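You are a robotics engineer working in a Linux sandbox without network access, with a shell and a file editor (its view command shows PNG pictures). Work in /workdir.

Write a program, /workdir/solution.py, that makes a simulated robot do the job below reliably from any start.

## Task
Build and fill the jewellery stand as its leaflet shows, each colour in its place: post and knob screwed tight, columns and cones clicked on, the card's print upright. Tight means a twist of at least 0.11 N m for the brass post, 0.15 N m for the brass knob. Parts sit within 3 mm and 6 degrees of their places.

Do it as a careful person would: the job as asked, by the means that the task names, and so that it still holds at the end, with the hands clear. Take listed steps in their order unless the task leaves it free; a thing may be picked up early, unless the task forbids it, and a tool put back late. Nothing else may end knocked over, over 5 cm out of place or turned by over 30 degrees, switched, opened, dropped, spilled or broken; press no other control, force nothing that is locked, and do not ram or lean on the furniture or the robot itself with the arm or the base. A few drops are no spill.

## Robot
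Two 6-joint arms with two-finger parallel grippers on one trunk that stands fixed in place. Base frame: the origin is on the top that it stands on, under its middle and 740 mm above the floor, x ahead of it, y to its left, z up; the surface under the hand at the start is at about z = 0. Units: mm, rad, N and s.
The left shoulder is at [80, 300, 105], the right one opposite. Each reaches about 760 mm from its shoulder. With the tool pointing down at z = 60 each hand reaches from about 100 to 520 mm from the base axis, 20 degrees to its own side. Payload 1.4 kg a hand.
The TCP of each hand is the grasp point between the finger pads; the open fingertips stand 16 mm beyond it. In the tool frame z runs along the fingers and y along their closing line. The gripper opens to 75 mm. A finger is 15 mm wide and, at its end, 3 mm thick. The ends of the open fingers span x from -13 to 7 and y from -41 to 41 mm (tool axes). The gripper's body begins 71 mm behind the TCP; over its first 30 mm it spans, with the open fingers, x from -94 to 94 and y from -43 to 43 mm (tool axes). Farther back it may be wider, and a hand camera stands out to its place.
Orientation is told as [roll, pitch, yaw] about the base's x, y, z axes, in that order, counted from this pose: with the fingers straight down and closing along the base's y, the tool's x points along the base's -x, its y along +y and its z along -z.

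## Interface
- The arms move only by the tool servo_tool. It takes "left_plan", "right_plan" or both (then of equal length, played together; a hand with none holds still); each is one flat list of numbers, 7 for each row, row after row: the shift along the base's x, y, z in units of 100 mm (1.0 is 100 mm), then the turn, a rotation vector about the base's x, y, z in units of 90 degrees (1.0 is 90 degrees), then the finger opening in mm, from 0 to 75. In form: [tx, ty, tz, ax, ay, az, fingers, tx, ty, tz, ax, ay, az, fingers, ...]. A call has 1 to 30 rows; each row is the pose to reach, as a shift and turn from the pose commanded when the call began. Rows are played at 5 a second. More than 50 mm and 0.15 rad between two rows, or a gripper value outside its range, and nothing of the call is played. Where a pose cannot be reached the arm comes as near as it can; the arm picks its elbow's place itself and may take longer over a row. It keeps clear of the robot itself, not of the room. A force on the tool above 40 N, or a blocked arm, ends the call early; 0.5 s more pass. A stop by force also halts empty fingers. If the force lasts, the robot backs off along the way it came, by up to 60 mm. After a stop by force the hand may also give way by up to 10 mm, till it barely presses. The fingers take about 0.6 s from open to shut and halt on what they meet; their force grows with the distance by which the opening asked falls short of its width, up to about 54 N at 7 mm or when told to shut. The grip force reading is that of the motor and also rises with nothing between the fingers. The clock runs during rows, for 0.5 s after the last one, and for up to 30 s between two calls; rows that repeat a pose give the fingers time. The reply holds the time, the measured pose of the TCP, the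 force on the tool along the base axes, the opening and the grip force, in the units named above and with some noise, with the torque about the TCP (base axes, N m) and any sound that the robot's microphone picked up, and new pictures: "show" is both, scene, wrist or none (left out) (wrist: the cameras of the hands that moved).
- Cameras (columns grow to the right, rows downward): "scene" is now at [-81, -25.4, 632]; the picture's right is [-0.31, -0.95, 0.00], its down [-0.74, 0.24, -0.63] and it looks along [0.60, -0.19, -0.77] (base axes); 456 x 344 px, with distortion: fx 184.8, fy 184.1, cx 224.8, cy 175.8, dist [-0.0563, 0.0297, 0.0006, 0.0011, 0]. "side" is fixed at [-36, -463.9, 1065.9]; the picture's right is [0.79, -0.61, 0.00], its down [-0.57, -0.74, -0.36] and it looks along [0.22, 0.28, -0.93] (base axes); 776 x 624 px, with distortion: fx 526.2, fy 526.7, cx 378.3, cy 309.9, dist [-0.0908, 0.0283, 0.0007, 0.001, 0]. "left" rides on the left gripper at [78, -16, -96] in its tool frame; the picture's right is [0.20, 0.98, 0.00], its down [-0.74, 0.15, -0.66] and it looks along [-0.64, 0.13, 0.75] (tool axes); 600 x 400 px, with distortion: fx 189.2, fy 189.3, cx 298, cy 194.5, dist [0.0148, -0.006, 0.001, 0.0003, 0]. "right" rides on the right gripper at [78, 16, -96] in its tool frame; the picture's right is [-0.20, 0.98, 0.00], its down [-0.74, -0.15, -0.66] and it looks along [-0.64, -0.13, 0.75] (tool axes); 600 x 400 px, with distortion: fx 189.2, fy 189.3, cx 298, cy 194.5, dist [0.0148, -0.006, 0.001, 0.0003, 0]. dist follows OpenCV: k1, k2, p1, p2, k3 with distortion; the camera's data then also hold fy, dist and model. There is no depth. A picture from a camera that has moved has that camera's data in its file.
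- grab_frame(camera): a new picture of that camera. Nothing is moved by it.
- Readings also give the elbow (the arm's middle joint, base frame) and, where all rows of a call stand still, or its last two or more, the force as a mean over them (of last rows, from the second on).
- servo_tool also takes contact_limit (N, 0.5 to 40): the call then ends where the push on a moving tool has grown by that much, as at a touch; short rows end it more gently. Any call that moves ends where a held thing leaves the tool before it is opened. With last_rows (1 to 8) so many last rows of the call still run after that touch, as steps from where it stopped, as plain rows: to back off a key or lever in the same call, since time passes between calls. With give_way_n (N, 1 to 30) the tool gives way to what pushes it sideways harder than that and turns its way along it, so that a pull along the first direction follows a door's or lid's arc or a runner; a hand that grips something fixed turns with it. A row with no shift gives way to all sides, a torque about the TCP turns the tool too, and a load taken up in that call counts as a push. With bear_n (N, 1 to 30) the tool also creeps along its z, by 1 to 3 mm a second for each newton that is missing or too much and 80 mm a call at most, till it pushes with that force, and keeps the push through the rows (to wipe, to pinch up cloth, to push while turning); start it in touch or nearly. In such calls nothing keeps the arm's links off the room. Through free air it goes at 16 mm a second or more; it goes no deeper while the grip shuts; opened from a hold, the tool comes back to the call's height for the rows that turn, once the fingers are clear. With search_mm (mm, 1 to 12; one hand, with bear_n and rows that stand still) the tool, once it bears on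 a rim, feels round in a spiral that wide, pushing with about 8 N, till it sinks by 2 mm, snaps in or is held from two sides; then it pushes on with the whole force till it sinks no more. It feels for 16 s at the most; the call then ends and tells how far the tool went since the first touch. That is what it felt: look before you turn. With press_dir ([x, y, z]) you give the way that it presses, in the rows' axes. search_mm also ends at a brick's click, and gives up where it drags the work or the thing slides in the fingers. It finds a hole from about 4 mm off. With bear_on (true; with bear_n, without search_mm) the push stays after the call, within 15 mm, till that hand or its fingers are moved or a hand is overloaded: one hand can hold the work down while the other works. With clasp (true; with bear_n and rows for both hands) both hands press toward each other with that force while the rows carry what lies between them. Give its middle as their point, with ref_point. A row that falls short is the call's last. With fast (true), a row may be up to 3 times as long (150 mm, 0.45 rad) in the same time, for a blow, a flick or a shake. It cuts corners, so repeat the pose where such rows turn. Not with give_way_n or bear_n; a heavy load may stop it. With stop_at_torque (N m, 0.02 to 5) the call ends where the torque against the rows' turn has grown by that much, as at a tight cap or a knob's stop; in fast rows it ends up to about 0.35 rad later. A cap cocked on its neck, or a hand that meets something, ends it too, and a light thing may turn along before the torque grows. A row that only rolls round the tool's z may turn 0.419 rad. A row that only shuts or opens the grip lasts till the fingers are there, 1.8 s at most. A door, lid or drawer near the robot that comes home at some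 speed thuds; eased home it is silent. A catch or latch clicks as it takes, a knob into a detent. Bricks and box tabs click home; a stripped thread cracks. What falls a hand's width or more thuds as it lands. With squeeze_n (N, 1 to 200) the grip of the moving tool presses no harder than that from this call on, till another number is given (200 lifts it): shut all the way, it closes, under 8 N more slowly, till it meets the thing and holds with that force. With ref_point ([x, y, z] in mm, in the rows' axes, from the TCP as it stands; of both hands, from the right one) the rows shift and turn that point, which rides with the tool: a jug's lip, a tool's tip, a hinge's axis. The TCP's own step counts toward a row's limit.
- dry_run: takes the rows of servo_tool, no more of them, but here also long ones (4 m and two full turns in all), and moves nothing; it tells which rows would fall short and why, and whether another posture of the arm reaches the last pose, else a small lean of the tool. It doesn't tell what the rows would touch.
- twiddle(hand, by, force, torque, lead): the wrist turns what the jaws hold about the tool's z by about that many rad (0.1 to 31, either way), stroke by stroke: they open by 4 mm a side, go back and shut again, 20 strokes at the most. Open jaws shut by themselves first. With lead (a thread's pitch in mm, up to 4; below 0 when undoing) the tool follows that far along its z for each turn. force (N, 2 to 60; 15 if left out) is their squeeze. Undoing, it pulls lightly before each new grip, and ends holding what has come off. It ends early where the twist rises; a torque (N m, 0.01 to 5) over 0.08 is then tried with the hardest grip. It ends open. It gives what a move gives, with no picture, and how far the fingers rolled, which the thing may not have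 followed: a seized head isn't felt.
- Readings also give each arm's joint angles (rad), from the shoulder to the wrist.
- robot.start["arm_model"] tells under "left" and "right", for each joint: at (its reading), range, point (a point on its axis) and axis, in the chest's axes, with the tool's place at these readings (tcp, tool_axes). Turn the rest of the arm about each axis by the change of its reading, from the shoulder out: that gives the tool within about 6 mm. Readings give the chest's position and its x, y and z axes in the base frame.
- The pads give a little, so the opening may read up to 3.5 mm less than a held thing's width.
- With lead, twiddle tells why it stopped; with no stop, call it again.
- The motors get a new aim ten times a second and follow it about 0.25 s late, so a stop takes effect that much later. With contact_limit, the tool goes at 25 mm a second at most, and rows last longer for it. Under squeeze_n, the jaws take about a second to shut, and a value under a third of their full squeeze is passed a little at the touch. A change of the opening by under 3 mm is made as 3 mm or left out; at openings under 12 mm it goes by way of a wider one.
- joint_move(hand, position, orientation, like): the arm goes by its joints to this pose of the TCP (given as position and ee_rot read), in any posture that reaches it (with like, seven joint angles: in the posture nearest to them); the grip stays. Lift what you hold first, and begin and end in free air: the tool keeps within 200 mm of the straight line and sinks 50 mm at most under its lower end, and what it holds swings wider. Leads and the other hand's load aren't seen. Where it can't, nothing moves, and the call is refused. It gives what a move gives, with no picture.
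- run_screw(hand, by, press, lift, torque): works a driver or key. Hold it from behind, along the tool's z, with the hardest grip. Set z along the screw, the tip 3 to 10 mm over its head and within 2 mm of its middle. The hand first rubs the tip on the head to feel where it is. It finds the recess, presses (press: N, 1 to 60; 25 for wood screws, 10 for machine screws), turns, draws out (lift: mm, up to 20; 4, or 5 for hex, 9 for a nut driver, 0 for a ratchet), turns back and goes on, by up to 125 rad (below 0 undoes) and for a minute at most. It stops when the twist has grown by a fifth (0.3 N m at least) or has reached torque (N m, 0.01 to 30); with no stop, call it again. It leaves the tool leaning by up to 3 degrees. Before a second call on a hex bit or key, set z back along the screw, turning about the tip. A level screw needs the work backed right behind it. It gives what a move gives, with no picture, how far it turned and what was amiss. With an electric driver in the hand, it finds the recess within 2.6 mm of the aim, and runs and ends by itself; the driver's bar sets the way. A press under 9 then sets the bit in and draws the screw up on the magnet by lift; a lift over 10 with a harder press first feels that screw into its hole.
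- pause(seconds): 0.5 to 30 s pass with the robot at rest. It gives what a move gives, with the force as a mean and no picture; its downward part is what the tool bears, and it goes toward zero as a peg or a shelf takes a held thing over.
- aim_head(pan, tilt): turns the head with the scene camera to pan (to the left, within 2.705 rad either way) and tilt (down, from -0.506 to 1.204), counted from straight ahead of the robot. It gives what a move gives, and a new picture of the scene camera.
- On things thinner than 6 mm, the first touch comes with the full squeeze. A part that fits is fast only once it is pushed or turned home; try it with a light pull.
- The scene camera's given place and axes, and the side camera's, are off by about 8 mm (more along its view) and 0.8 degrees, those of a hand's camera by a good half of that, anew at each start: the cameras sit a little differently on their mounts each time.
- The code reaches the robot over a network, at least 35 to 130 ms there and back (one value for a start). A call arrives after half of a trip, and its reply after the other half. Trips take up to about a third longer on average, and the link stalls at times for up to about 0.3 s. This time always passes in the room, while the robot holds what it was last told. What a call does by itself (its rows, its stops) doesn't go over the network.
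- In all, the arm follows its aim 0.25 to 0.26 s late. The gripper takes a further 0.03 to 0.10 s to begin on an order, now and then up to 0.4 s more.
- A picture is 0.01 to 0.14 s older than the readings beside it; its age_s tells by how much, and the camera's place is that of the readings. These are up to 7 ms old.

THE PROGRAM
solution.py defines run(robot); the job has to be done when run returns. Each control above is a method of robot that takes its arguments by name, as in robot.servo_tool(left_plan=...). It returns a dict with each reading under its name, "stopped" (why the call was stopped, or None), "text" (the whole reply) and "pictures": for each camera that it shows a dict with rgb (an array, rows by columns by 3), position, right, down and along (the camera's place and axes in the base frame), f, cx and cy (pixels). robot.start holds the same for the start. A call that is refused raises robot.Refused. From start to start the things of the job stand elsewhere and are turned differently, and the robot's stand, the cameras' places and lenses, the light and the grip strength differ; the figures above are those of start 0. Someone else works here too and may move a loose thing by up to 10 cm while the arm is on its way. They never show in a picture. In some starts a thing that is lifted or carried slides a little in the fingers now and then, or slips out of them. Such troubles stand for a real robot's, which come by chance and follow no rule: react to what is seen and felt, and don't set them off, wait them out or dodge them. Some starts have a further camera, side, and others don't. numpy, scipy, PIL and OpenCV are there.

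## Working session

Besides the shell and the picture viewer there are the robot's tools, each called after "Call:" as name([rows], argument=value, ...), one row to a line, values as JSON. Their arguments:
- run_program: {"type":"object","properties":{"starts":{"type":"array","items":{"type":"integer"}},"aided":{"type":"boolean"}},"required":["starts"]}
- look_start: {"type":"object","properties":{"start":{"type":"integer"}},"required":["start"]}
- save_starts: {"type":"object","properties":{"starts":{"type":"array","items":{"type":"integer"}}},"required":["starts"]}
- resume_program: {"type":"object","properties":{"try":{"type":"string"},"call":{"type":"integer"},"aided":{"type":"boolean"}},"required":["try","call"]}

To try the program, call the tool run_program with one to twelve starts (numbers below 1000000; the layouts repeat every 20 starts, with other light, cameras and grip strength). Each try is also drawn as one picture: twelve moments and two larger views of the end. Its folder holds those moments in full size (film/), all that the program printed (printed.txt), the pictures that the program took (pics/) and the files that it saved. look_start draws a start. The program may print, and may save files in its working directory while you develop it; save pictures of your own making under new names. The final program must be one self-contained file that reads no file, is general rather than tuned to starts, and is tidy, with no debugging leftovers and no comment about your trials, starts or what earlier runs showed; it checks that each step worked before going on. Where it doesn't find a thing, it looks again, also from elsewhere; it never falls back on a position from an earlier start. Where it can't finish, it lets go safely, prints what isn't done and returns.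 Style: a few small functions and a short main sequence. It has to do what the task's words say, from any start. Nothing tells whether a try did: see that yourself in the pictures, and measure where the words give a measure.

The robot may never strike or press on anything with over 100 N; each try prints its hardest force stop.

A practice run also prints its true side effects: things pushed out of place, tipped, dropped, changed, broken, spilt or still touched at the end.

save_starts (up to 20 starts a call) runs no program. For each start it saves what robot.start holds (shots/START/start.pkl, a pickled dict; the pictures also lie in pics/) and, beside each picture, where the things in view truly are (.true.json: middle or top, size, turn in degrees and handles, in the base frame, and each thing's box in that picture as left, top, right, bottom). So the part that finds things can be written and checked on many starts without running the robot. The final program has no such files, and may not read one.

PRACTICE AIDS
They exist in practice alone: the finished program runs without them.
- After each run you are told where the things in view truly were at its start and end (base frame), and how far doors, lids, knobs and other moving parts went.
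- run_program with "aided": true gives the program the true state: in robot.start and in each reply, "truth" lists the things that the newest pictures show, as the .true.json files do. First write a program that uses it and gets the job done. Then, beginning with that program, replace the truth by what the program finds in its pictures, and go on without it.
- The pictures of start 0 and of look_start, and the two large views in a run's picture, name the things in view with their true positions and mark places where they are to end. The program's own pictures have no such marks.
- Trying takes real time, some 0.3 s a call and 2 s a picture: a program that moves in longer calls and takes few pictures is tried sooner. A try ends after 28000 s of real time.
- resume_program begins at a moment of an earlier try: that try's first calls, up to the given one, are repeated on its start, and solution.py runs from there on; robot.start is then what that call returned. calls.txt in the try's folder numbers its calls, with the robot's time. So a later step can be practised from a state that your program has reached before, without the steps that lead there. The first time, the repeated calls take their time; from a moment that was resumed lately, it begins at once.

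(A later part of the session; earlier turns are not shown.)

```bash
cd /workdir; cat src/d_arm.py src/e_plan.py
```

```text
# ---------------------------------------------------------------- the arms

JOINT_RANGE = np.array([(-2.5, 2.5), (-1.536, 2.06), (0.035, 3.054), (-1.536, 1.536), (-1.536, 1.536), (-2.06, 2.06)])
STIFFNESS = vec(80, 80, 80, 10, 10, 10) * 1000    # of the joints, in N mm a rad
UPPER_ARM, FOREARM, FOREARM_ANGLE = 264.0, np.hypot(60, 245), np.arctan2(60, 245)
WRIST, TCP = 74.0, vec(44, 0, 166.2)
# An arm's errors: offset and play of each joint, sag of three joints, shift and turn of the tool.
ARM_ERRORS = np.r_[[0] * 6, -0.0027, 0, 0, -0.001, -0.0015, -0.003, [0] * 9]
ARM_DOUBT = np.r_[[0.025] * 6, 0.001, 0.0015, 0.0015, 0.002, 0.002, 0.004, 0.006, 0.006, 0.015, [1.5] * 3, [0.005] * 3]


def forward(q):
    """Pose of the TCP from the arm's foot, for one set of joint angles or an array of them."""
    q1, q2, q3, q4, q5, q6 = np.moveaxis(q, -1, 0)
    links = [(UPPER_ARM, q2), (FOREARM, q2 + q3 - FOREARM_ANGLE), (WRIST, q2 + q3 + q4)]
    out, up = 20 + sum(n * np.sin(a) for n, a in links), 105 + sum(n * np.cos(a) for n, a in links)
    R = about(2, q1) @ about(1, q2 + q3 + q4) @ about(0, q5) @ about(2, q6)
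    return np.stack([out * np.cos(q1), out * np.sin(q1), up], -1) + R @ TCP, R


def backward(position, R):
    """Joint angles for a pose from the arm's foot, or for an array of poses; nan where it is too far."""
    x, y, z = np.moveaxis(position - R @ TCP, -1, 0)
    q1 = np.arctan2(y, x)
    M = about(2, -q1) @ R
    pitch = np.arctan2(M[..., 0, 2], M[..., 2, 2]) % (2 * np.pi)
    out, up = np.hypot(x, y) - 20 - WRIST * np.sin(pitch), z - 105 - WRIST * np.cos(pitch)
    cosine = (out ** 2 + up ** 2 - UPPER_ARM ** 2 - FOREARM ** 2) / (2 * UPPER_ARM * FOREARM)
    bend = np.arccos(np.where(np.abs(cosine) < 1, cosine, np.nan))
    q2 = np.arctan2(out, up) - np.arctan2(FOREARM * np.sin(bend), UPPER_ARM + FOREARM * np.cos(bend))
    q3 = bend + FOREARM_ANGLE
    q5, q6 = -np.arcsin(np.clip(M[..., 1, 2], -1, 1)), np.arctan2(M[..., 1, 0], M[..., 1, 1])
    return np.stack([q1, q2, q3, pitch - q2 - q3, q5, q6], -1)


def leeway(q):
    """How far joint angles are from the nearest limit or a stretched elbow; below 0 where out of reach."""
    room = np.minimum(q - JOINT_RANGE[:, 0], JOINT_RANGE[:, 1] - q).min(-1)
    return np.nan_to_num(np.minimum(room, (q[..., 2] - FOREARM_ANGLE - 0.3) / 3), nan=-1)


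def friction(q):
    """How far each joint stays behind its aim."""
    return vec(6.5, 7 + 0.03 * np.hypot(*forward(q)[0][:2]), 14, 10, 8.5, 8) / 1000


def joint_errors(q, sense, errors):
    """What is to be added to the readings q; sense tells which way each joint last moved."""
    elbow, forearm, hand = (np.sin(q[..., 1:n].sum(-1)) for n in (2, 3, 4))
    zero = 0 * elbow
    sag = np.stack([zero, errors[12] * (elbow + forearm - 1), errors[13] * (forearm - 1), errors[14] * hand, zero, zero], -1)
    return errors[:6] + errors[6:12] * sense + sag


def spaced(aims, pace, count=None):
    """Aims along the way through these, at most pace mm and a small turn apart; or so many of them."""
    fine = np.vstack([aims[0]] + [np.linspace(a, b, 25)[1:] for a, b in zip(aims, aims[1:])])
    positions, axes = forward(fine)
    turns = np.linalg.norm(np.diff(axes, axis=0), axis=(1, 2)) / np.sqrt(2)
    length = np.cumsum(np.maximum(np.linalg.norm(np.diff(positions, axis=0), axis=1) / pace, turns / 0.125) + 1e-9)
    marks = np.linspace(0, length[-1], 1 + (count or 1 + int(length[-1])))[1:]
    return list(np.array([np.interp(marks, np.r_[0, length], joint) for joint in fine.T]).T)


class Arm:
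    """One arm: where it truly is, and moves that allow for its errors and its friction."""

    def __init__(self, robot, side):
        self.robot, self.side = robot, side
        self.foot = vec(60, 300 if side == "left" else -300, 0)
        self.errors, self.opening, self.clicks = ARM_ERRORS, 75, 0
        self.held = self.gripped = None    # the thing in the tool frame: as last seen, and as it was taken
        self.note(robot.start)
        self.aim, self.bias = self.q.copy(), np.zeros(6)
        self.mount = compose(inverse(self.read_pose), View(robot.start["pictures"][side]).pose)

    def note(self, reply):
        roll, pitch, yaw = reply[self.side + "_ee_rot"]
        R = about(2, yaw) @ about(1, pitch) @ about(0, roll) @ about(1, np.pi)
        self.read_pose = (np.array(reply[self.side + "_position"], float), R)
        self.q = backward(self.read_pose[0] - self.foot, R)
        self.width, self.reply = reply[self.side + "_grip_width"], reply
        self.clicks += "snap" in reply["text"]
        return reply

    @property
    def sense(self):
        return np.clip((self.aim - self.bias - self.q) / 0.008, -1, 1)

    def pose_at(self, q, sense=0.0, errors=None):
        """The tool's true pose at these readings."""
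        errors = self.errors if errors is None else errors
        position, R = forward(q + joint_errors(q, sense, errors))
        return self.foot + position + R @ errors[15:18], R @ rot(errors[18:])

    @property
    def pose(self):
        return self.pose_at(self.q, self.sense)

    @property
    def angles(self):
        """The readings without the joints' play."""
        return self.q + self.errors[6:12] * self.sense

    def joints_for(self, pose):
        """The angles at which the tool truly has this pose, or these poses."""
        R = pose[1] @ rot(self.errors[18:]).T
        q = backward(pose[0] - self.foot - R @ self.errors[15:18], R)
        return q - joint_errors(q, 0, self.errors)

    def plan(self, aims):
        steps = [difference(forward(aim), forward(self.aim)) for aim in aims]
        rows = [np.r_[step[:3] / 100, step[3:] / (np.pi / 2), self.opening] for step in steps]
        return {self.side + "_plan": np.concatenate(rows).tolist()}

    def can_go(self, corners, beyond):
        """Whether the robot finds this way, and then these readings, within reach and clear of itself."""
        aims = spaced([self.aim] + corners, 40, 30 - len(beyond)) + list(beyond)
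        return not np.isnan(aims).any() and "short" not in self.robot.dry_run(**self.plan(aims))["text"]

    def send(self, aims, pace=40.0, rest=1, **options):
        """Plays these aims of the joints as rows, at pace mm a row at most."""
        rows = spaced([self.aim] + aims, pace) + [aims[-1]] * rest
        while rows:
            now, rows = rows[:30], rows[30:]
            wanted = {key: value for key, value in options.items() if key != "show" or not rows}
            reply = self.note(self.robot.servo_tool(**self.plan(now), **wanted))
            self.aim = now[-1]
            if reply["stopped"] or "out of reach" in reply["text"]:
                say("  STOP", brief(reply, self.side)) #D
                self.forget_aim()
                if "torque" in str(reply["stopped"]):
                    break
                if reply["stopped"] or len(rows) > rest or np.abs(aims[-1] - self.q).max() > 0.08:
                    raise Trouble(reply["stopped"] or "the arm fell short")
                break
        return reply

    def forget_aim(self):
        """After the robot has changed the aim by itself, puts the aim where the arm is."""
        position, orientation, like = (self.reply[self.side + key] for key in ("_position", "_ee_rot", "_joint angles"))
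        self.aim = self.q
        with contextlib.suppress(self.robot.Refused):
            self.note(self.robot.joint_move(hand=self.side, position=position, orientation=orientation, like=like))

    def follow(self, path, touch=False, **options):
        """Goes through these readings, each joint's aim ahead by its friction; in free air it learns what is left."""
        aims, at, way = [self.aim], self.angles, np.zeros(6)
        for q in path:
            moves = np.abs(q - at) > 0.002
            way, at = np.where(moves, np.sign(q - at), way), np.where(moves, q, at)
            aims.append(np.where(moves, q + self.bias + way * (friction(q) - self.errors[6:12]), aims[-1]))
        reply = self.send(aims[1:], **options)
        if not touch and self.aim is aims[-1]:
            self.bias = np.clip(self.bias + 0.6 * np.abs(way) * (at - self.angles), -0.03, 0.03)
        return reply

    def line(self, pose, step=8.0):
        """Readings along the straight way to a pose."""
        change = difference(pose, self.pose)
        count = 1 + int(max(np.linalg.norm(change[:3]) / step, np.linalg.norm(change[3:]) / 0.08))
        poses = [nudged(self.pose, change * k / count) for k in range(1, count + 1)]
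        path = self.joints_for(stacked(poses))
        if leeway(path).min() < -0.02:
            raise Trouble("a pose is out of reach")
        return path

    def slide(self, pose, **options):
        return self.follow(self.line(pose), **options)

    def miss(self, pose, point=(0, 0, 0)):
        """How far a point of the tool is from where it would be at this pose."""
        return apply(self.pose, point) - apply(pose, point)

    def settle(self, pose, point=(0, 0, 0), within=0.9):
        """Corrects the tool's place till a point of it is where it would be at this pose."""
        for i in range(5):
            if np.linalg.norm(self.miss(pose, point) * [1, 1, 0.5]) < within:
                break
            self.slide(pose)
        say("  settled", i, self.miss(pose, point), self.bias * 1000) #D

    def exert(self, q, point=(0, 0, 0), force=0.0, torque=0.0):
        """At these readings, presses a point of the tool straight down (N) and twists it clockwise (N m)."""
        def work(change):
            moved = forward(q + change)
            return -force * apply(moved, point)[2] - 1000 * torque * difference(moved, forward(q))[5]

        return self.send([q + self.bias + slopes(work, 6) / STIFFNESS], pace=6, rest=3)

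    def relax(self, **options):
        return self.send([self.q + self.bias], **options)

    def grip(self, opening, **options):
        self.opening = opening
        return self.send([self.aim], rest=3, **options)

    def balls(self, opening=None):
        """Balls (x, y, z, radius) that stand for the hand and what it holds, in the tool frame."""
        balls = [(x, y, -88, 20) for x in (-74, -44, -13) for y in (-40, 0, 40)]
        balls += [(-44, 0, z, 38) for z in (-125, -165, -205)] + [(30, 0, -108, 16), (78, self.mount[0][1], -103, 25)]
        for z, count in ((14, 2), (5, 3), (-6, 4), (-18, 4), (-33, 4), (-50, 4)):
            r = np.interp(-z, (-16, 15, 52), (2.5, 6.5, 22)) / 2
            y = (self.opening if opening is None else opening) / 2 + r
            balls += [(x, s * y, z, r) for x in np.linspace(7 - r, 0.9 * z - 20.6 + r, count) for s in (1, -1)]
        return np.array(balls, float)

    def view(self):
        """The hand camera's picture in the last reply, or a new one."""
        pictures = self.reply["pictures"] or self.robot.grab_frame(camera=self.side)["pictures"]
        view = View(pictures[self.side], compose(self.pose, self.mount))
        view.hide_hand(self.mount, self.width, 4)
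        view.arm, view.q, view.sense = self, self.q, self.sense
        return view

    def camera_at(self, view, errors=None):
        return compose(self.pose_at(view.q, view.sense, errors), self.mount)

    def fit_mount(self, views):
        """Finds where the camera sits on the hand from how the open fingers show in these views."""
        jaws, doubt = [Thing("jaws", Jaws(self.width), "dark")], spread(3, 3, 3, 0.005, 0.005, 0.005)
        bare = [View(view.picture, self.mount) for view in views]
        start = np.median([seek(view, jaws, ORIGIN, doubt, (3, 2, 1.5)) for view in bare], 0)
        fits = [Fit(view, jaws, ORIGIN, doubt, reaches=(3, 2, 2), start=start) for view in bare]
        change = np.average([fit.change for fit in fits], 0, [fit.share ** 4 + 1e-9 for fit in fits])
        self.mount = compose(inverse(nudged(ORIGIN, change)), self.mount)
        for view in views:
            view.hide_hand(self.mount, self.width, 4)


class Gauge:
    """A Kalman filter over the base's place and the errors of both arms, fed with the hand cameras' pictures."""

    def __init__(self, arms):
        self.arms, self.base = arms, None
        self.doubt = spread(0, 0, 0, *ARM_DOUBT, *ARM_DOUBT)

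    def guess_base(self, pose):
        self.base, self.doubt[:3], self.doubt[:, :3] = pose, 0, 0
        self.doubt[:3, :3] = spread(15, 15, 0.03)

    def changed(self, change):
        base = nudged(self.base, vec(change[0], change[1], 0, 0, 0, change[2]))
        return base, {arm: arm.errors + part for arm, part in zip(self.arms, np.split(change[3:], 2))}

    def measure(self, view, pieces, others=(), landmark=None):
        """Fits the base in a view, or else pieces that stand about at the pose landmark, and learns from it.

        Returns their pose as this view shows it, or None.
        """
        arm, pose = view.arm, landmark or self.base
        camera = view.pose = arm.camera_at(view)

        def apparent(change):
            base, errors = self.changed(change[6:])
            true = nudged(arm.camera_at(view, errors[arm]), change[:6])
            return difference(compose(compose(camera, inverse(true)), landmark or base), pose)

        self.doubt[:3, :3] += spread(0.3, 0.3, 0.0015)
        shake, H = np.split(slopes(apparent, 6 + len(self.doubt)), [6], axis=1)
        doubt = H @ self.doubt @ H.T + shake @ spread(0.7, 0.7, 0.7, 0.003, 0.003, 0.003) @ shake.T
        if landmark:
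            doubt += spread(3, 3, 3, 0.05, 0.05, 0.05)
        fit = Fit(view, pieces, pose, doubt, others) if np.trace(doubt[:3, :3]) < 5 ** 2 else None
        if not self.convincing(fit, doubt):
            fit = Fit(view, pieces, pose, doubt, others, start=seek(view, pieces, pose, doubt))
        say("  gauge", pieces[0].name, self.convincing(fit, doubt), fit.matched.sum(), fit.open.sum(), fit.change * SC) #D
        if not self.convincing(fit, doubt):
            keep("gauge", view, pieces=pieces, pose=pose, doubt=doubt, others=others) #D
            return None
        gain = self.doubt @ H.T @ np.linalg.inv(doubt)
        self.doubt = self.doubt - gain @ (doubt - fit.doubt) @ gain.T
        self.base, errors = self.changed(gain @ fit.change)
        for each in self.arms:
            each.errors = errors[each]
        view.pose = arm.camera_at(view)
        return compose(compose(view.pose, inverse(camera)), fit.pose)

    @staticmethod
    def convincing(fit, doubt):
        if not fit or fit.matched[0] < 25 or (len(fit.matched) > 1 and fit.matched[1:].sum() < 25):
            return False
        return fit.share > 0.45 and fit.change @ np.linalg.solve(doubt, fit.change) < 60


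# ---------------------------------------------------------------- ways through the air

def stacked(poses):
    return tuple(np.array(column) for column in zip(*poses))


def level(v):
    return v * [1, 1, 0]


def clearance(poses, balls, things, floor=0.0):
    """For each pose, the least gap between the balls that it carries and the things or the table; 40 at most."""
    centres = poses[0][:, None] + balls[:, :3] @ poses[1].transpose(0, 2, 1)
    radii = np.broadcast_to(balls[:, 3], centres.shape[:2])
    gaps = np.minimum(centres[..., 2] - radii - floor, 40)
    for thing in things:
        size = np.hypot(thing.shape.radius, thing.shape.height / 2) + 40 + radii
        near = ((centres - apply(thing.pose, UP * thing.shape.height / 2)) ** 2).sum(-1) < size ** 2
        if near.any():
            gaps[near] = np.minimum(gaps[near], thing.distance(centres[near]) - radii[near])
    return gaps.min(1)


def raised(arm, pose, height):
    """Readings for the pose lifted to a height; it leans out and draws in as much as that takes."""
    out, radius = unit(level(pose[0] - arm.foot)), np.linalg.norm(level(pose[0] - arm.foot))
    options = sorted(itertools.product(np.arange(0, 1.2, 0.07), np.linspace(0, 1, 6)), key=sum)
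    poses = [(arm.foot + out * max(radius + pull * (260 - radius), 190) + UP * max(pose[0][2], height),
              rot(-tilt * np.cross(UP, out)) @ pose[1]) for tilt, pull in options]
    q = arm.joints_for(stacked(poses))
    return q[np.argmax(np.minimum(leeway(q), 0.06))]


def route(arm, goal, things, ceiling):
    """The corners of a low way to the goal that passes over the ceiling, and how much room it lacks among the things."""
    balls = np.vstack([arm.balls(), arm.held.balls]) if arm.held else arm.balls()
    best = None, np.inf
    for height in ceiling + balls[:, 2].max() + np.arange(0, 250, 40):
        corners = [raised(arm, pose, height) for pose in (arm.pose, goal) if pose[0][2] < height]
        corners = [arm.q] + corners + [arm.joints_for(goal)]
        if np.isnan(corners).any():
            continue
        poses = arm.pose_at(np.array([arm.q] + spaced(corners, 8)))
        gaps = clearance(poses, balls, things)
        gone = np.r_[0, np.cumsum(np.linalg.norm(np.diff(poses[0], axis=0), axis=1))]
        wanted = np.minimum(np.minimum(gaps[0] + 0.15 * gone, gaps[-1] + 0.15 * (gone[-1] - gone)), 25)
        lack = (wanted - gaps).max() + 1000 * (gaps.min() < 0.3 * min(gaps[0], gaps[-1]) - 2)
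        if lack < best[1] - 2:
            best = corners[1:], lack
        if lack < 2:
            break
    return best


def viewpoints(arm, target, things, turn, lean, height):
    """Free tool poses with the target in clear view of the camera, those most like the one described first."""
    options = np.array(list(itertools.product(np.arange(-4, 5) * 0.3, np.arange(-4, 5) * 0.13, np.arange(-3, 4) * 25)))
    options = options[np.argsort(((options / [0.6, 0.2, 50]) ** 2).sum(1))] + [turn, lean, height]
    yaws, leans, heights = options[:, 0] + np.arctan2(*(target - arm.foot)[1::-1]), options[:, 1], options[:, 2]
    back = (heights - target[2]) * np.tan(np.minimum(leans, 0.9) + 0.33)
    R = hand_axes(yaws, leans)
    positions = np.c_[target[0] - back * np.cos(yaws), target[1] - back * np.sin(yaws), heights] - R @ arm.mount[0]
    usable = leeway(arm.joints_for((positions, R))) > 0.06
    balls = np.vstack([arm.balls(), arm.held.balls]) if arm.held else arm.balls()
    return (pose for pose in zip(positions[usable], R[usable]) if clearance(stacked([pose]), balls, things)[0] > 25)


def stance_costs(arm, poses, rise, opening, things):
    """What speaks against each of these tool poses when it is come to from rise above; 100 rules it out."""
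    poses = stacked(poses)
    low, high = (arm.joints_for(lifted(poses, height)) for height in (0, rise))
    room = np.minimum(leeway(low), leeway(high))
    gaps = np.min([clearance(lifted(poses, height), arm.balls(opening), things, -100)
                   for height in np.linspace(0, rise, 4)], 0)
    return (0.5 * np.nan_to_num(low[:, 5]) ** 2 + 0.03 * np.maximum(18 - gaps, 0) ** 2 + 100 * (gaps < 1)
            + 30 * np.maximum(0.14 - room, 0) + 100 * (room < 0.04))


def ranked(poses, costs):
    return [poses[i] for i in np.argsort(costs) if costs[i] < 100]
```

```bash
cd /workdir; cat src/f_cell.py src/g_hand.py; cat x4.py
```

```text
# ---------------------------------------------------------------- the workplace

TABLE = (vec(40, -750), vec(660, 380))
LOOKOUTS = [vec(x, y, 0) for y in (-630, -460, -280, -100, 60, 220) for x in (170, 340, 510)]
# Looks for calibration, as turn, lean and height of the camera.
ROUND_THE_BASE = [(0, 0.3, 300), (-0.9, 0.15, 250), (-1.4, 0.35, 230), (0, 0, 240), (1.4, 0.35, 230), (0.8, 0.15, 250)]
ROUND_THE_BANGLES = [(0, 0.3, 320), (-0.9, 0.3, 260), (0.9, 0.3, 260), (0, 0.15, 220)]


def robot_parts():
    parts = [Thing("mast", Lathe([(45, 0), (45, 50), (25, 50), (25, 600)]), "black")]
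    for y in (300, -300):
        parts += [Thing("plate", Block(72, 200, 0, 8), None, (60, y, 0)),
                  Thing("shoulder", Lathe([(42, 0), (42, 130)]), "black", (60, y, 0))]
    return parts


class Cell:
    """What is known of the table: the base with what is built on it, the loose parts and the fixtures."""

    def __init__(self, robot):
        self.robot, self.left, self.right = robot, Arm(robot, "left"), Arm(robot, "right")
        self.built, self.loose, self.fixtures = bare_base(), kit(), robot_parts()
        self.gauge, self.arm = Gauge([self.right, self.left]), self.left

    def things(self, without=None):
        stand = [piece.carried(self.gauge.base) for piece in self.built] if self.gauge.base else []
        return stand + [thing for part in self.loose if part is not without for thing in part.things()] + self.fixtures

    # ------------------------------------------------------------ moving

    def arm_for(self, spot):
        return self.left if spot[1] > 0 and np.linalg.norm(spot - self.right.foot) > 450 else self.right

    def use(self, arm):
        """Makes this arm the working one; the other goes out of its way."""
        if arm is not self.arm:
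            self.park()
        self.arm = arm

    def park(self):
        yaw = 0.3 if self.arm is self.left else -1.0
        self.reach([(self.arm.foot + about(2, yaw) @ vec(260, 0, 215), hand_axes(yaw, 0.5))])

    def reach(self, stances, rise=0.0, **options):
        """Travels to rise above the first of these tool poses that is open to the robot, and returns that pose."""
        arm, things, stances = self.arm, self.things(), list(itertools.islice(stances, 80))
        for tolerated, stance in itertools.product((8, 100), stances):
            near = [thing.top for part in self.loose for thing in part.things()
                    if min(np.linalg.norm(thing.pose[0] - pose[0]) for pose in (stance, arm.pose)) < 280]
            corners, lack = route(arm, lifted(stance, rise), things, max(near, default=0) + 12)
            inward = stance[0] - 6 * unit(level(stance[0] - arm.foot)), stance[1]
            beyond = arm.joints_for(stacked([lifted(inward, rise), inward, stance]))
            if lack < tolerated and arm.can_go(corners, beyond):
                say("  reach", [s is stance for s in stances].index(True), "lack %.0f" % lack, stance[0], "yaw %.2f lean %.2f" % heading(stance[1]), "top %.0f" % forward(np.array(corners))[0][:, 2].max()) #D
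                arm.follow(corners, **options)
                return stance
        raise Trouble("the arm finds no way")

    def look(self, arm, spot, turn=0.0, lean=0.15, height=280.0):
        self.use(arm)
        self.reach(viewpoints(arm, spot, self.things(), turn, lean, height), show="wrist")
        return arm.view()

    # ------------------------------------------------------------ the base

    def guess_base(self):
        """Finds the base roughly, and the leaflet, with the head's camera."""
        view = View(self.robot.grab_frame(camera="scene")["pictures"]["scene"])
        poses = scan(view, self.built[0], *TABLE, np.radians(np.arange(-138, -41, 6)))
        fits = [Fit(view, self.built, pose, spread(10, 10, 1e-3, 1e-5, 1e-5, 0.08)) for pose in poses]
        if not fits:
            raise Trouble("the base is not in sight")
        self.gauge.guess_base(max(fits, key=lambda fit: fit.matched.sum()).pose)
        leaflet = Thing("leaflet", LEAFLET, "light", (0, 0, 137), about(2, -np.pi / 2) @ about(0, np.pi / 3))
        poses = scan(view, leaflet, vec(450, -500), vec(800, 100), np.radians([-9, -6, -3, 0, 3, 6, 9]), 2)
        fits = [Fit(view, [leaflet.at(ORIGIN)], pose, spread(10, 10, 3, 0.01, 0.02, 0.05)) for pose in poses]
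        self.fixtures += [leaflet.at(fit.pose) for fit in fits if fit.share > 0.6][:1]

    def sight_base(self, view, others=()):
        """The base's pose as the view shows it, judged by the pieces that have no play."""
        firm = [piece for piece in self.built if piece.shape not in (DISH, KNOB, BANGLE, RING, CARD)]
        cover = [piece.carried(self.gauge.base) for piece in self.built if piece not in firm]
        return self.gauge.measure(view, firm, cover + list(others))

    def check_base(self):
        """Makes sure of the base's place, and finds it anew if it has been moved."""
        for turn in (0, 0.7, -0.7):
            if self.sight_base(self.look(self.right, self.gauge.base[0], turn, 0.3, 320)):
                return
            self.park()
            self.guess_base()
        raise Trouble("the base is not in sight")

    # ------------------------------------------------------------ the loose parts

    def survey(self):
        """Calibrates the right arm on the base and the left one on the bangles, and finds the loose parts."""
        for arm in (self.right, self.left):
            arm.follow([raised(arm, arm.pose, 200)])
        self.guess_base()
        unseen = Thing("unseen parts", Block(640, 1160, 0, 90), None, (360, -200, 0))
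        self.fixtures.append(unseen)
        try:
            views = [self.look(self.right, self.gauge.base[0], *angle) for angle in ROUND_THE_BASE]
            views += [self.look(self.right, vec(x, y, 0), height=320)
                      for x, y in ((170, -430), (300, -630), (480, -480), (320, 20))]
        finally:
            self.fixtures.remove(unseen)
        self.right.fit_mount(views)
        if sum(bool(self.sight_base(view)) for view in views[:len(ROUND_THE_BASE)]) < 4:
            raise Trouble("the right arm could not be calibrated")
        self.search(views)
        bangles = [part for part in self.loose if part.found and part.pieces[0].shape is BANGLE]
        views = [self.look(self.left, vec(320, 50, 0), *angle) for angle in ROUND_THE_BANGLES]
        views += [self.look(self.left, vec(x, y, 0), height=300) for x, y in ((180, 120), (450, 180))]
        self.left.fit_mount(views)
        for view, part in itertools.product(views, bangles):
            self.gauge.measure(view, part.pieces, self.things(part), part.pose)
        self.search(views)

    def sightings(self, view, part):
        """Fits of a part at the places where the view seems to show it."""
        first, others = part.pieces[0], self.things(part)
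        yaws = np.radians(np.arange(0, 360, 10)) if isinstance(first.shape, Block) else np.zeros(1)
        for floor in (0, TOP) if part.dropped else (0,):
            for pose, turn in itertools.product(scan(view, first.at(lifted(ORIGIN, floor)), *TABLE, yaws[:18]), yaws[::18]):
                pose = pose[0], about(2, turn) @ pose[1]
                fit = Fit(view, part.pieces, pose, spread(4, 4, 1, 0.004, 0.004, 0.08), others)
                refuted = sum(np.linalg.norm(fit.pose[0] - phantom) < 20 for phantom in part.phantoms) > 1
                crowded = min(thing.distance(fit.pose[0] + UP * 4) for thing in others) < min(first.shape.radius, 35) - 8
                if fit.share > 0.55 and not (refuted or crowded) and share_in_view(view, first.at(fit.pose), others) > 0.4:
                    yield fit

    def search(self, views):
        """Looks in these views for every part whose place is unknown."""
        for view in views:
            view.pose = view.arm.camera_at(view)
            keep("search", view, things=self.things()) #D
        for part in self.loose:
            if not part.found:
                fits = [fit for view in views for fit in self.sightings(view, part)]
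                if fits:
                    part.pose, part.found = max(fits, key=lambda fit: fit.evidence).pose, True
                    say("  found", part.pieces[0].name, part.pose[0], [(round(f.evidence), round(f.share, 2), round(np.linalg.norm(f.pose[0] - part.pose[0]))) for f in sorted(fits, key=lambda f: -f.evidence)[:4]]) #D

    def sight(self, view, part, doubt):
        """Corrects a part's pose, known within doubt mm, from a view; tells whether the part was there."""
        tilt = 0.05 if part.dropped else 0.004
        fit = locate(view, part.pieces, part.pose, spread(doubt, doubt, min(doubt, 3), tilt, tilt, doubt / 200), self.things(part))
        if doubt < 10 or fit.share < 0.4: say("  sight", part.pieces[0].name, fit.matched, fit.open, fit.change * SC) #D
        if doubt < 10 or fit.share < 0.4: keep("sight", view, pieces=part.pieces, pose=part.pose, doubt=doubt, others=self.things(part)) #D
        if fit.share < 0.4:
            part.lose()
        else:
            part.pose = fit.pose
        return part.found

    def review(self, view):
        """Brings the loose parts up to date from a view."""
        for part in self.loose:
            if part.found and np.linalg.norm(part.pose[0] - view.pose[0]) < 430:
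                if share_in_view(view, part.things()[0], self.things(part)) > 0.6:
                    self.sight(view, part, 10)
        if not all(part.found for part in self.loose):
            self.search([view])

    def find(self, name):
        """A loose part with a piece of this name, just seen by the arm that is to take it."""
        parts = [part for part in self.loose if part.piece(name)]
        last = next((part.pose for part in parts if part.pose), self.arm.pose)[0]
        spots = sorted(LOOKOUTS, key=lambda spot: np.linalg.norm(spot - last))
        for turn, lookout in itertools.product((0, 0.8), [level(last)] + spots):
            for _ in range(3):
                part = next((part for part in parts if part.found), None)
                spot = part.piece(name).carried(part.pose).pose[0] if part else lookout
                self.review(self.look(self.arm_for(spot), spot, turn))
                if part and part.found and np.linalg.norm(part.piece(name).carried(part.pose).pose[0] - spot) < 25:
                    return part
                if not part and not any(part.found for part in parts):
                    break
        for part in parts:
            part.phantoms.clear()
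        raise Trouble(f"the {name} is not to be found")


# ---------------------------------------------------------------- gripping

class Grip:
    """How a kind of part is held.

    The pads meet it at this height and the fingertips go depth below that; aside is how far from
    its axis. It is width thick there, and the fingers come to it with this opening. Of the leans
    of the tool, the first is liked best.
    """

    def __init__(self, height, depth, width, opening, leans, aside=0.0):
        self.height, self.depth, self.width, self.opening = height, depth, width, opening
        self.leans, self.aside = leans, aside

    def tool(self, foot, yaw, lean):
        """The tool's pose on a part that stands at foot."""
        R = hand_axes(yaw, lean)
        pad = vec(0, self.aside, 16 - (self.depth - 6 * abs(np.sin(lean))) / np.cos(lean))
        return foot + UP * self.height - R @ pad, R


GRIPS = {POST: Grip(87, 14, 21.6, 50, (0, 0.1, 0.2, 0.3, 0.4, 0.5, 0.6, 0.7)),
         DISH: Grip(10, 5.5, 3, 22, (0.1, 0, 0.2, 0.3), 34.6),
         KNOB: Grip(24, 13, 25.4, 45, (0, 0.1, 0.2)),
         COLUMN: Grip(50, 16, 49.4, 75, (0.2, 0.1, 0.3, 0.4, 0.5, 0.6)),
         BANGLE: Grip(8, 6.5, 70, 75, (0, 0.1, 0.2, 0.3)),
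         CONE: Grip(22, 8.5, 13.4, 40, (0.1, 0, 0.2, 0.3, -0.1, -0.2)),
         RING: Grip(5, 3.8, 23.4, 42, (0, 0.1, 0.2, 0.3)),
         CARD: Grip(36, 10, 3, 24, (0, 0.1, 0.2, 0.3, 0.4, -0.1, -0.2, -0.3, -0.4))}
ALL_ROUND = np.radians(np.arange(0, 360, 15))


def yaws_for(thing):
    return yaw_of(thing.pose[1]) + vec(0, np.pi) if thing.shape is CARD else ALL_ROUND


def best_stance(arm, poses, rise, opening, things):
    """Of these tool poses, the one best reached from rise above it; with its cost."""
    costs, poses = 0, stacked(poses)
    paths = [arm.joints_for(lifted(poses, height)) for height in (0, rise)]
    room = np.minimum(*map(leeway, paths))
    gaps = np.min([clearance(lifted(poses, height), arm.balls(opening), things, -100)
                   for height in np.linspace(0, rise, 4)], 0)
    costs = (0.5 * np.nan_to_num(paths[0][:, 5]) ** 2 + 0.02 * np.maximum(18 - gaps, 0) ** 2 + 100 * (gaps < 1)
             + 20 * np.maximum(0.12 - room, 0) + 1000 * (room < 0.02))
    best = np.argmin(costs)
    return (poses[0][best], poses[1][best]), costs[best]
def brief(r,s='right'):
    keep=[l for l in r['text'].split('\n') if not l.startswith(('left_','right_','chest','head','time')) and 'allow a turn' not in l]
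    return 't%.0f F%s M%s w%.1f f%.0f | %s | %s'%(r['time'],r[s+'_force'],r[s+'_moment'],r[s+'_grip_width'],r[s+'_grip_force'],r['stopped'],' '.join(keep)[:600])
def locate(c,view,things,doubt,wide=False):
    pose=things[0].pose;pieces=[t.carried(inverse(pose)) for t in things];others=[t for t in c.things() if t not in things]
    f=Fit(view,pieces,pose,doubt,others,start=seek(view,pieces,pose,doubt) if wide else None)
    for t,p in zip(things,pieces): t.pose=compose(f.pose,p.pose)
    say('  locate',things[0].name,f.open,f.matched,f.change*SC);return f
def inhand(c,a,view,keep=True):
    tool=compose(view.pose,inverse(a.mount));T=np.kron(np.eye(2),tool[1]);d=T@spread(2,.7,1.5,.015,.03,.015)@T.T
    f=Fit(view,[a.held],tool,d,[]);new=a.held.carried(compose(inverse(tool),f.pose))
    say('  inhand',f.open,f.matched,T.T@f.change*SC,'foot',new.pose[0]-a.held.pose[0])
    if keep: a.held=new
def pick(c,a,things,rise,lean=None):
    t=things[0];g=GRIPS[t.shape];others=c.things(t)
    pose,cost=min([best_stance(a,[g.tool(t.pose[0],y,l) for y in yaws_for(t)],rise,g.opening,others) for l in (g.leans if lean is None else [lean])],key=lambda x:x[1]+3*abs(heading(x[0][1])[1]-g.leans[0]));yaw,lean=heading(pose[1])
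    say('pick',t.name,'yaw %.2f lean %.2f cost %.1f'%(yaw,lean,cost));a.opening=g.opening
    c.travel(a,lifted(pose,rise),show='wrist');v=a.view();y0=yaw_of(t.pose[1])
    locate(c,v,things,spread(8,8,1,.004,.004,.03),True)
    low=t.shape.height-g.height+g.depth+4
    a.slide(lifted(g.tool(t.pose[0],yaw,lean),min(low,rise-5)),pace=12,show='wrist');locate(c,a.view(),things,spread(2,2,1,.004,.004,.01))
    if t.shape is CARD: yaw+=yaw_of(t.pose[1])-y0
    pose=g.tool(t.pose[0],yaw,lean);a.settle(lifted(pose,min(low,rise-5)))
    a.slide(pose,pace=8,touch=True);say('  down',a.miss(pose))
    r=a.grip(0,show='wrist');say('  shut',brief(r,a.side))
    v=a.view();locate(c,v,[t],spread(2,2,.5,.004,.004,.01))
    a.held=t.carried(inverse(a.pose));c.loose.remove(t);say('  held',a.held.pose[0])
    r=a.slide(lifted(a.pose,rise),pace=12,show='wrist');say('  up',brief(r,a.side));inhand(c,a,a.view())
def tool_for(a,foot,yaw):
    """tool pose that puts the held part upright at foot, tool heading yaw"""
    up=a.held.pose[1][:,2];R=hand_axes(yaw,np.arctan2(-up[0],-up[2]));n=R@up
    R=rot(np.cross(n,UP))@R
    return foot-R@a.held.pose[0],R
def aimat(c,a,place,yaw):
    v=a.view();b=c.gauge.measure(v,c.built,[a.held.carried(a.pose)]);f=c.gauge.last;say('  base',f.open,f.matched,f.change*SC,b is not None);inhand(c,a,v)
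    if b is None: b=c.gauge.base
    pose=tool_for(a,apply(b,place),yaw)
    if a.held.shape is CARD: pose=tool_for(a,apply(b,place),yaw+wrap(2*(yaw_of(b[1])-yaw_of(pose[1]@a.held.pose[1])))/2)
    return pose
def hover(c,a,place,peg,rise):
    foot=apply(c.gauge.base,place);others=[t for t in c.things() if t.shape is not SLAB]
    pose,cost=best_stance(a,[tool_for(a,foot,y) for y in yaws_for(a.held.at(c.gauge.base))],rise,GRIPS[a.held.shape].opening,[t for t in others if np.hypot(*(t.pose[0]-foot)[:2])>5]);yaw=heading(pose[1])[0]
    say('put',a.held.name,'yaw %.2f cost %.1f'%(yaw,cost))
    c.travel(a,lifted(pose,rise),show='wrist');pose=aimat(c,a,place,yaw)
    a.slide(lifted(pose,peg+4),pace=8,show='wrist');return aimat(c,a,place,yaw)
def peck(a,pose,peg,offs,depth=5):
    P=a.held.pose[0]
    for d in offs:
        p=(pose[0]+pose[1]@vec(*d,0)*[1,1,0],pose[1]);a.slide(lifted(p,peg+3),pace=8);a.settle(lifted(p,peg+3),P);b=a.miss(pose,P)@pose[1]
        r=a.slide(lifted(p,peg-depth),pace=4,touch=True,rest=2);m=a.miss(pose,P)
        say('  peck',d,'from',b[:2],'to',(m*[1,1,0]@pose[1])[:2],'depth %.1f'%(peg-m[2]),brief(r)[:90])
def setup(robot):
    robot=Tap(robot); c=Cell(robot); a=c.right; b=c.gauge.base[0]
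    a.follow([raised(a,a.pose,220)])
    c.calibrate(a,b,[(0,.3,300),(-.9,.15,250),(-1.4,.35,230),(0,0,230),(1.4,.35,230),(.8,.15,250)])
    for t in truths(robot):
        p=vec(*t['centre'])*[1,1,0];n=t['name']
        if n=='price card':
            R=about(2,np.radians(t['yaw']));B=(p+R@vec(0,35,0),R)
            for x in(Thing('board',BOARD,'brass',(0,0,0)),Thing('post',POST,'brass',(0,31,8)),Thing('card',CARD,'light',(0,-35,8))): c.loose.append(x.carried(B))
        elif 'column' in n: c.loose.append(Thing('column',COLUMN,'black',p))
        elif 'cone' in n: c.loose.append(Thing('cone',CONE,'black',p))
        elif 'dish' in n: c.loose.append(Thing('dish',DISH,'mint',p))
        elif 'bangle' in n: c.loose.append(Thing(n,BANGLE,{'white':'light'}.get(n.split()[0],n.split()[0]),p))
        elif 'ring' in n: c.loose.append(Thing(n,RING,{'gold':'brass'}.get(n.split()[0],n.split()[0]),p))
    c.travel(a,viewpoint(a,vec(230,-470,0),c.things()),show='wrist');v=a.view();k=Thing('knob',KNOB,'brass',(0,0,0))
    fs=[Fit(v,[k],p,spread(4,4,1,.004,.004,1e-4),c.things()) for p in scan(v,k,vec(120,-580),vec(360,-380))]
    c.loose.append(k.at(max(fs,key=lambda f:f.matched.sum()).pose));say('knob',c.loose[-1].pose[0])
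    return robot,c,a
def get(c,*names): return [next(t for t in c.loose if t.name==n) for n in names]
def release(c,a,rise,place=None):
    t=a.held;a.relax();a.grip(GRIPS[t.shape].opening);t=t.carried(a.pose);a.held=None;r=a.slide(lifted(a.pose,rise),pace=10,show='wrist')
    v=a.view();b=c.gauge.measure(v,c.built,[t]) or c.gauge.base;locate(c,v,[t],spread(2,2,3,.02,.02,.01));u=t.carried(inverse(b));say('  stands',u.pose[0],u.pose[1][:2,2]*1e3)
    if place is not None: c.built.append(t.at((place,EYE)))
    return t
```

```bash
cd /workdir; cat x4b.py; cat devlog.py; cat t1.py; cat sv.py; cat mont.py; ls runs
```

```text
def insert(c,a,place,peg,depth):
    pose=hover(c,a,place,peg,peg+12);P=a.held.pose[0]
    for d in((0,0),(-1.5,0),(1.5,0),(0,1.5),(0,-1.5),(-3,0),(3,0)):
        p=(pose[0]+pose[1]@vec(*d,0)*[1,1,0],pose[1]);a.slide(lifted(p,peg+3),pace=8);a.settle(lifted(p,peg+3),P)
        r=a.slide(lifted(p,peg-depth),pace=4,touch=True,rest=2);m=a.miss(pose,P)
        say('  peck',d,'to',(m*[1,1,0]@pose[1])[:2],'depth %.1f'%(peg-m[2]),brief(r)[:90])
        if peg-m[2]>1.2: break
    return pose
def height(c,a,t,place):
    v=a.view();b=c.gauge.measure(v,c.built,[t]) or c.gauge.base;u=t.at((apply(b,place),EYE));u.pose[0][2]=t.pose[0][2]
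    f=Fit(v,[t.at((np.zeros(3),EYE))],u.pose,spread(.4,.4,2,.003,.003,1e-4),c.things(t));t.pose=f.pose;say('  height',apply(inverse(b),f.pose[0]),f.matched,f.open)
def screw(c,a,t,place,squeeze):
    g=GRIPS[t.shape];radial=np.arctan2(*(t.pose[0]-a.foot)[1::-1]);yaws=radial+np.arange(1.7,-1.71,-.1)
    def arc(h=0): return a.joints_for(lifted(stacked([g.tool(t.pose[0],y,0) for y in yaws]),h))
    say('leeway',leeway(arc())[::4]*100)
    c.travel(a,lifted(g.tool(t.pose[0],yaws[0],0),25),show='wrist');height(c,a,t,place)
    for k in range(12):
        pose=g.tool(t.pose[0],yaws[0],0);a.slide(pose,pace=8);a.settle(pose);a.grip(0,squeeze_n=squeeze);out=[]
        path=arc(-1.5);stop=False
        for part in np.array_split(path[1:],3):
            r=a.follow(part,touch=True,stop_at_torque=.15);out.append((round((a.aim-a.q)[5]*1e3),r['right_moment'][2],r['right_grip_force'],round(a.miss(pose)[2],1)))
            if r['stopped']: stop=True;break
        say('stroke',k,out,a.miss(pose),brief(r))
        if stop: break
        a.relax();a.grip(g.opening);a.follow(arc()[::-1],show='wrist');height(c,a,t,place)
    a.relax();a.grip(0,squeeze_n=200);q=a.q;y0=heading(a.pose[1])[0]
    for T in(.1,.2,.3,.4,.5,.6,.8,1,1.2,1.5,1.8):
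        spin=-slopes(lambda d:difference(forward(a.q+d),forward(a.q)),6)[5]
        r=a.send([a.q+a.bias+T*1e3*spin/STIFFNESS],rest=3);say('  twist',T,'turned %.0f'%((y0-heading(a.pose[1])[0])*1e3),(a.aim-a.q)*1e3,brief(r))
        if T>=LIMIT: break
    a.relax();a.grip(g.opening);a.slide(lifted(a.pose,20),show='wrist');height(c,a,t,place);c.loose.remove(t);c.built.append(t.at((place,EYE)))
def run(robot):
    global LIMIT
    robot,c,a=setup(robot);n=int(os.getcwd().split('start')[1]);LIMIT=2 if n%2 else .4
    try:
      if n<10:
        pick(c,a,get(c,'post','board','card'),35)
        pose=insert(c,a,POST_PLACE,10.4,6);a.push(lifted(pose,4),a.held.pose[0],4)
        t=release(c,a,20);c.loose.append(t);screw(c,a,t,POST_PLACE,15);LIMIT=2
        pick(c,a,get(c,'dish'),30);place=POST_PLACE+UP*89.7
        pose=insert(c,a,place,14,6);a.slide(pose,pace=5,touch=True);say(a.miss(pose));release(c,a,20,place)
        pick(c,a,get(c,'knob'),30);place=POST_PLACE+UP*92.7
        pose=insert(c,a,place,11,6);a.push(lifted(pose,4),a.held.pose[0],4)
        t=release(c,a,20);c.loose.append(t);screw(c,a,t,place,15)
      else:
        for k in range(2):
            pick(c,a,[get(c,'cone')[0]],35)
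            pose=insert(c,a,CONE_PLACES[k],7.9,5);a.slide(pose,pace=4,touch=True)
            for F in(4,8,12,16,20,25,30):
                r=a.push(pose,a.held.pose[0],F);say('  push',F,a.miss(pose,a.held.pose[0]),brief(r))
                if 'heard' in r['text']: break
            release(c,a,40,CONE_PLACES[k])
    except Exception:
        import traceback;say(traceback.format_exc()[-700:])
    finally: pickle.dump(robot.log,open('log.pkl','wb'))


import pickle, os
np.set_printoptions(precision=1, suppress=True, linewidth=200)
class Tap:
    """records all calls"""
    def __init__(self, robot):
        self._r, self.log, self.start, self.Refused = robot, [], robot.start, robot.Refused
    def __getattr__(self, name):
        def call(**k):
            r = getattr(self._r, name)(**k)
            self.log.append((name, k, r))
            return r
        return call
def truths(robot, reply=None):
    return (reply or robot.start).get("truth", [])
from lib import *
import pickle,json,time
from mont import mont
np.set_printoptions(precision=2,suppress=True,linewidth=200)
def draw(view,things,z=2,im=None,col=(0,0,255)):
    if im is None: im=cv2.resize(view.picture['rgb'][:,:,::-1],None,fx=z,fy=z,interpolation=cv2.INTER_CUBIC)
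    for t in things:
        for a in view.project(t.outline(view.pose[0],2)[0]):
            if abs(a).max()<2000: cv2.circle(im,tuple(np.round((a+.5)*z-.5).astype(int)),0 if z<4 else 1,col,-1)
    return im
def truth(n):
    T={}
    for c in('scene','side','left','right'):
        try:
            for t in json.load(open(f'shots/{n}/pics/000_{c}.true.json'))['things']: T[(t['name'],tuple(t['centre']))]=t
        except FileNotFoundError: pass
    return list(T.values())
class R: pass
def start(n):
    r=R();r.start=pickle.load(open(f'shots/{n}/start.pkl','rb'));return r
if __name__=='__main__':
  for n in range(0,20,4):
    r=start(n)
    for h in('left','right'):
        a=Arm(r,h);print(n,h,a.q-np.array(r.start[h+'_joint angles'])[[0,1,3,4,5,6]],difference(a.pose,a.read_pose),a.mount[0],rotvec(a.mount[1])*1000)
from t1 import *
def load(n,run='012'):
    S=pickle.load(open(f'runs/{run}_start{n}/survey.pkl','rb'));c=Cell(start(n));c.gauge.base=S['base'];V=[]
    for pic,pose,free,side in S['views']:
        v=View(pic,pose);v.free=free.astype(np.float32);V.append(v)
    return c,V,S
KINDS=[Thing('column',COLUMN,'black',(0,0,0)),Thing('dish',DISH,'mint',(0,0,0)),Thing('post',POST,'brass',(0,0,8)),Thing('knob',KNOB,'brass',(0,0,0)),Thing('cone',CONE,'black',(0,0,0))]
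KINDS+=[Thing(k+' bangle',BANGLE,{'white':'light'}.get(k,k),(0,0,0)) for k in 'red blue yellow white green purple'.split()]
KINDS+=[Thing(k+' ring',RING,{'gold':'brass'}.get(k,k),(0,0,0)) for k in 'gold pink teal'.split()]
def true_at(n,name):
    T=truth(n)
    if name=='post': return [vec(*t['centre'])*[1,1,0]+about(2,np.radians(t['yaw']))@vec(0,66,8) for t in T if t['name']=='price card']
    return [vec(*t['centre'])*[1,1,0] for t in T if name in t['name']]
import sys,cv2,numpy as np
def mont(ims,out,cols=3,scale=1.0,labels=None):
    ims=[cv2.resize(i,None,fx=scale,fy=scale,interpolation=cv2.INTER_CUBIC if scale>1 else cv2.INTER_AREA) for i in ims]
    h=max(i.shape[0] for i in ims);w=max(i.shape[1] for i in ims)
    rows=(len(ims)+cols-1)//cols
    g=np.zeros((rows*h,cols*w,3),np.uint8)
    for k,i in enumerate(ims):
        i=i.copy()
        if labels: cv2.putText(i,str(labels[k]),(3,14),0,0.5,(0,255,255),1)
        g[k//cols*h:k//cols*h+i.shape[0],k%cols*w:k%cols*w+i.shape[1]]=i
    cv2.imwrite(out,g)
if __name__=='__main__':
    d,cols,scale=sys.argv[1],int(sys.argv[2]),float(sys.argv[3])
    import glob
    fs=[glob.glob(f'runs/{d}*/pics/{n}*.png')[0] for n in sys.argv[4:]]
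    mont([cv2.imread(f) for f in fs],'v/m.png',cols,scale,sys.argv[4:])
002_start10
003_start3
004_start1
004_start3
004_start7
005_start1
005_start10
006_start1
006_start10
007_start1
008_start1
009_start2
009_start7
010_start0
010_start1
010_start2
010_start3
010_start4
010_start5
011_start10
011_start11
011_start12
011_start13
011_start4
011_start6
011_start7
011_start9
012_start0
012_start1
012_start10
012_start11
012_start2
012_start3
012_start4
012_start5
012_start6
012_start7
012_start8
012_start9
013_start10
```

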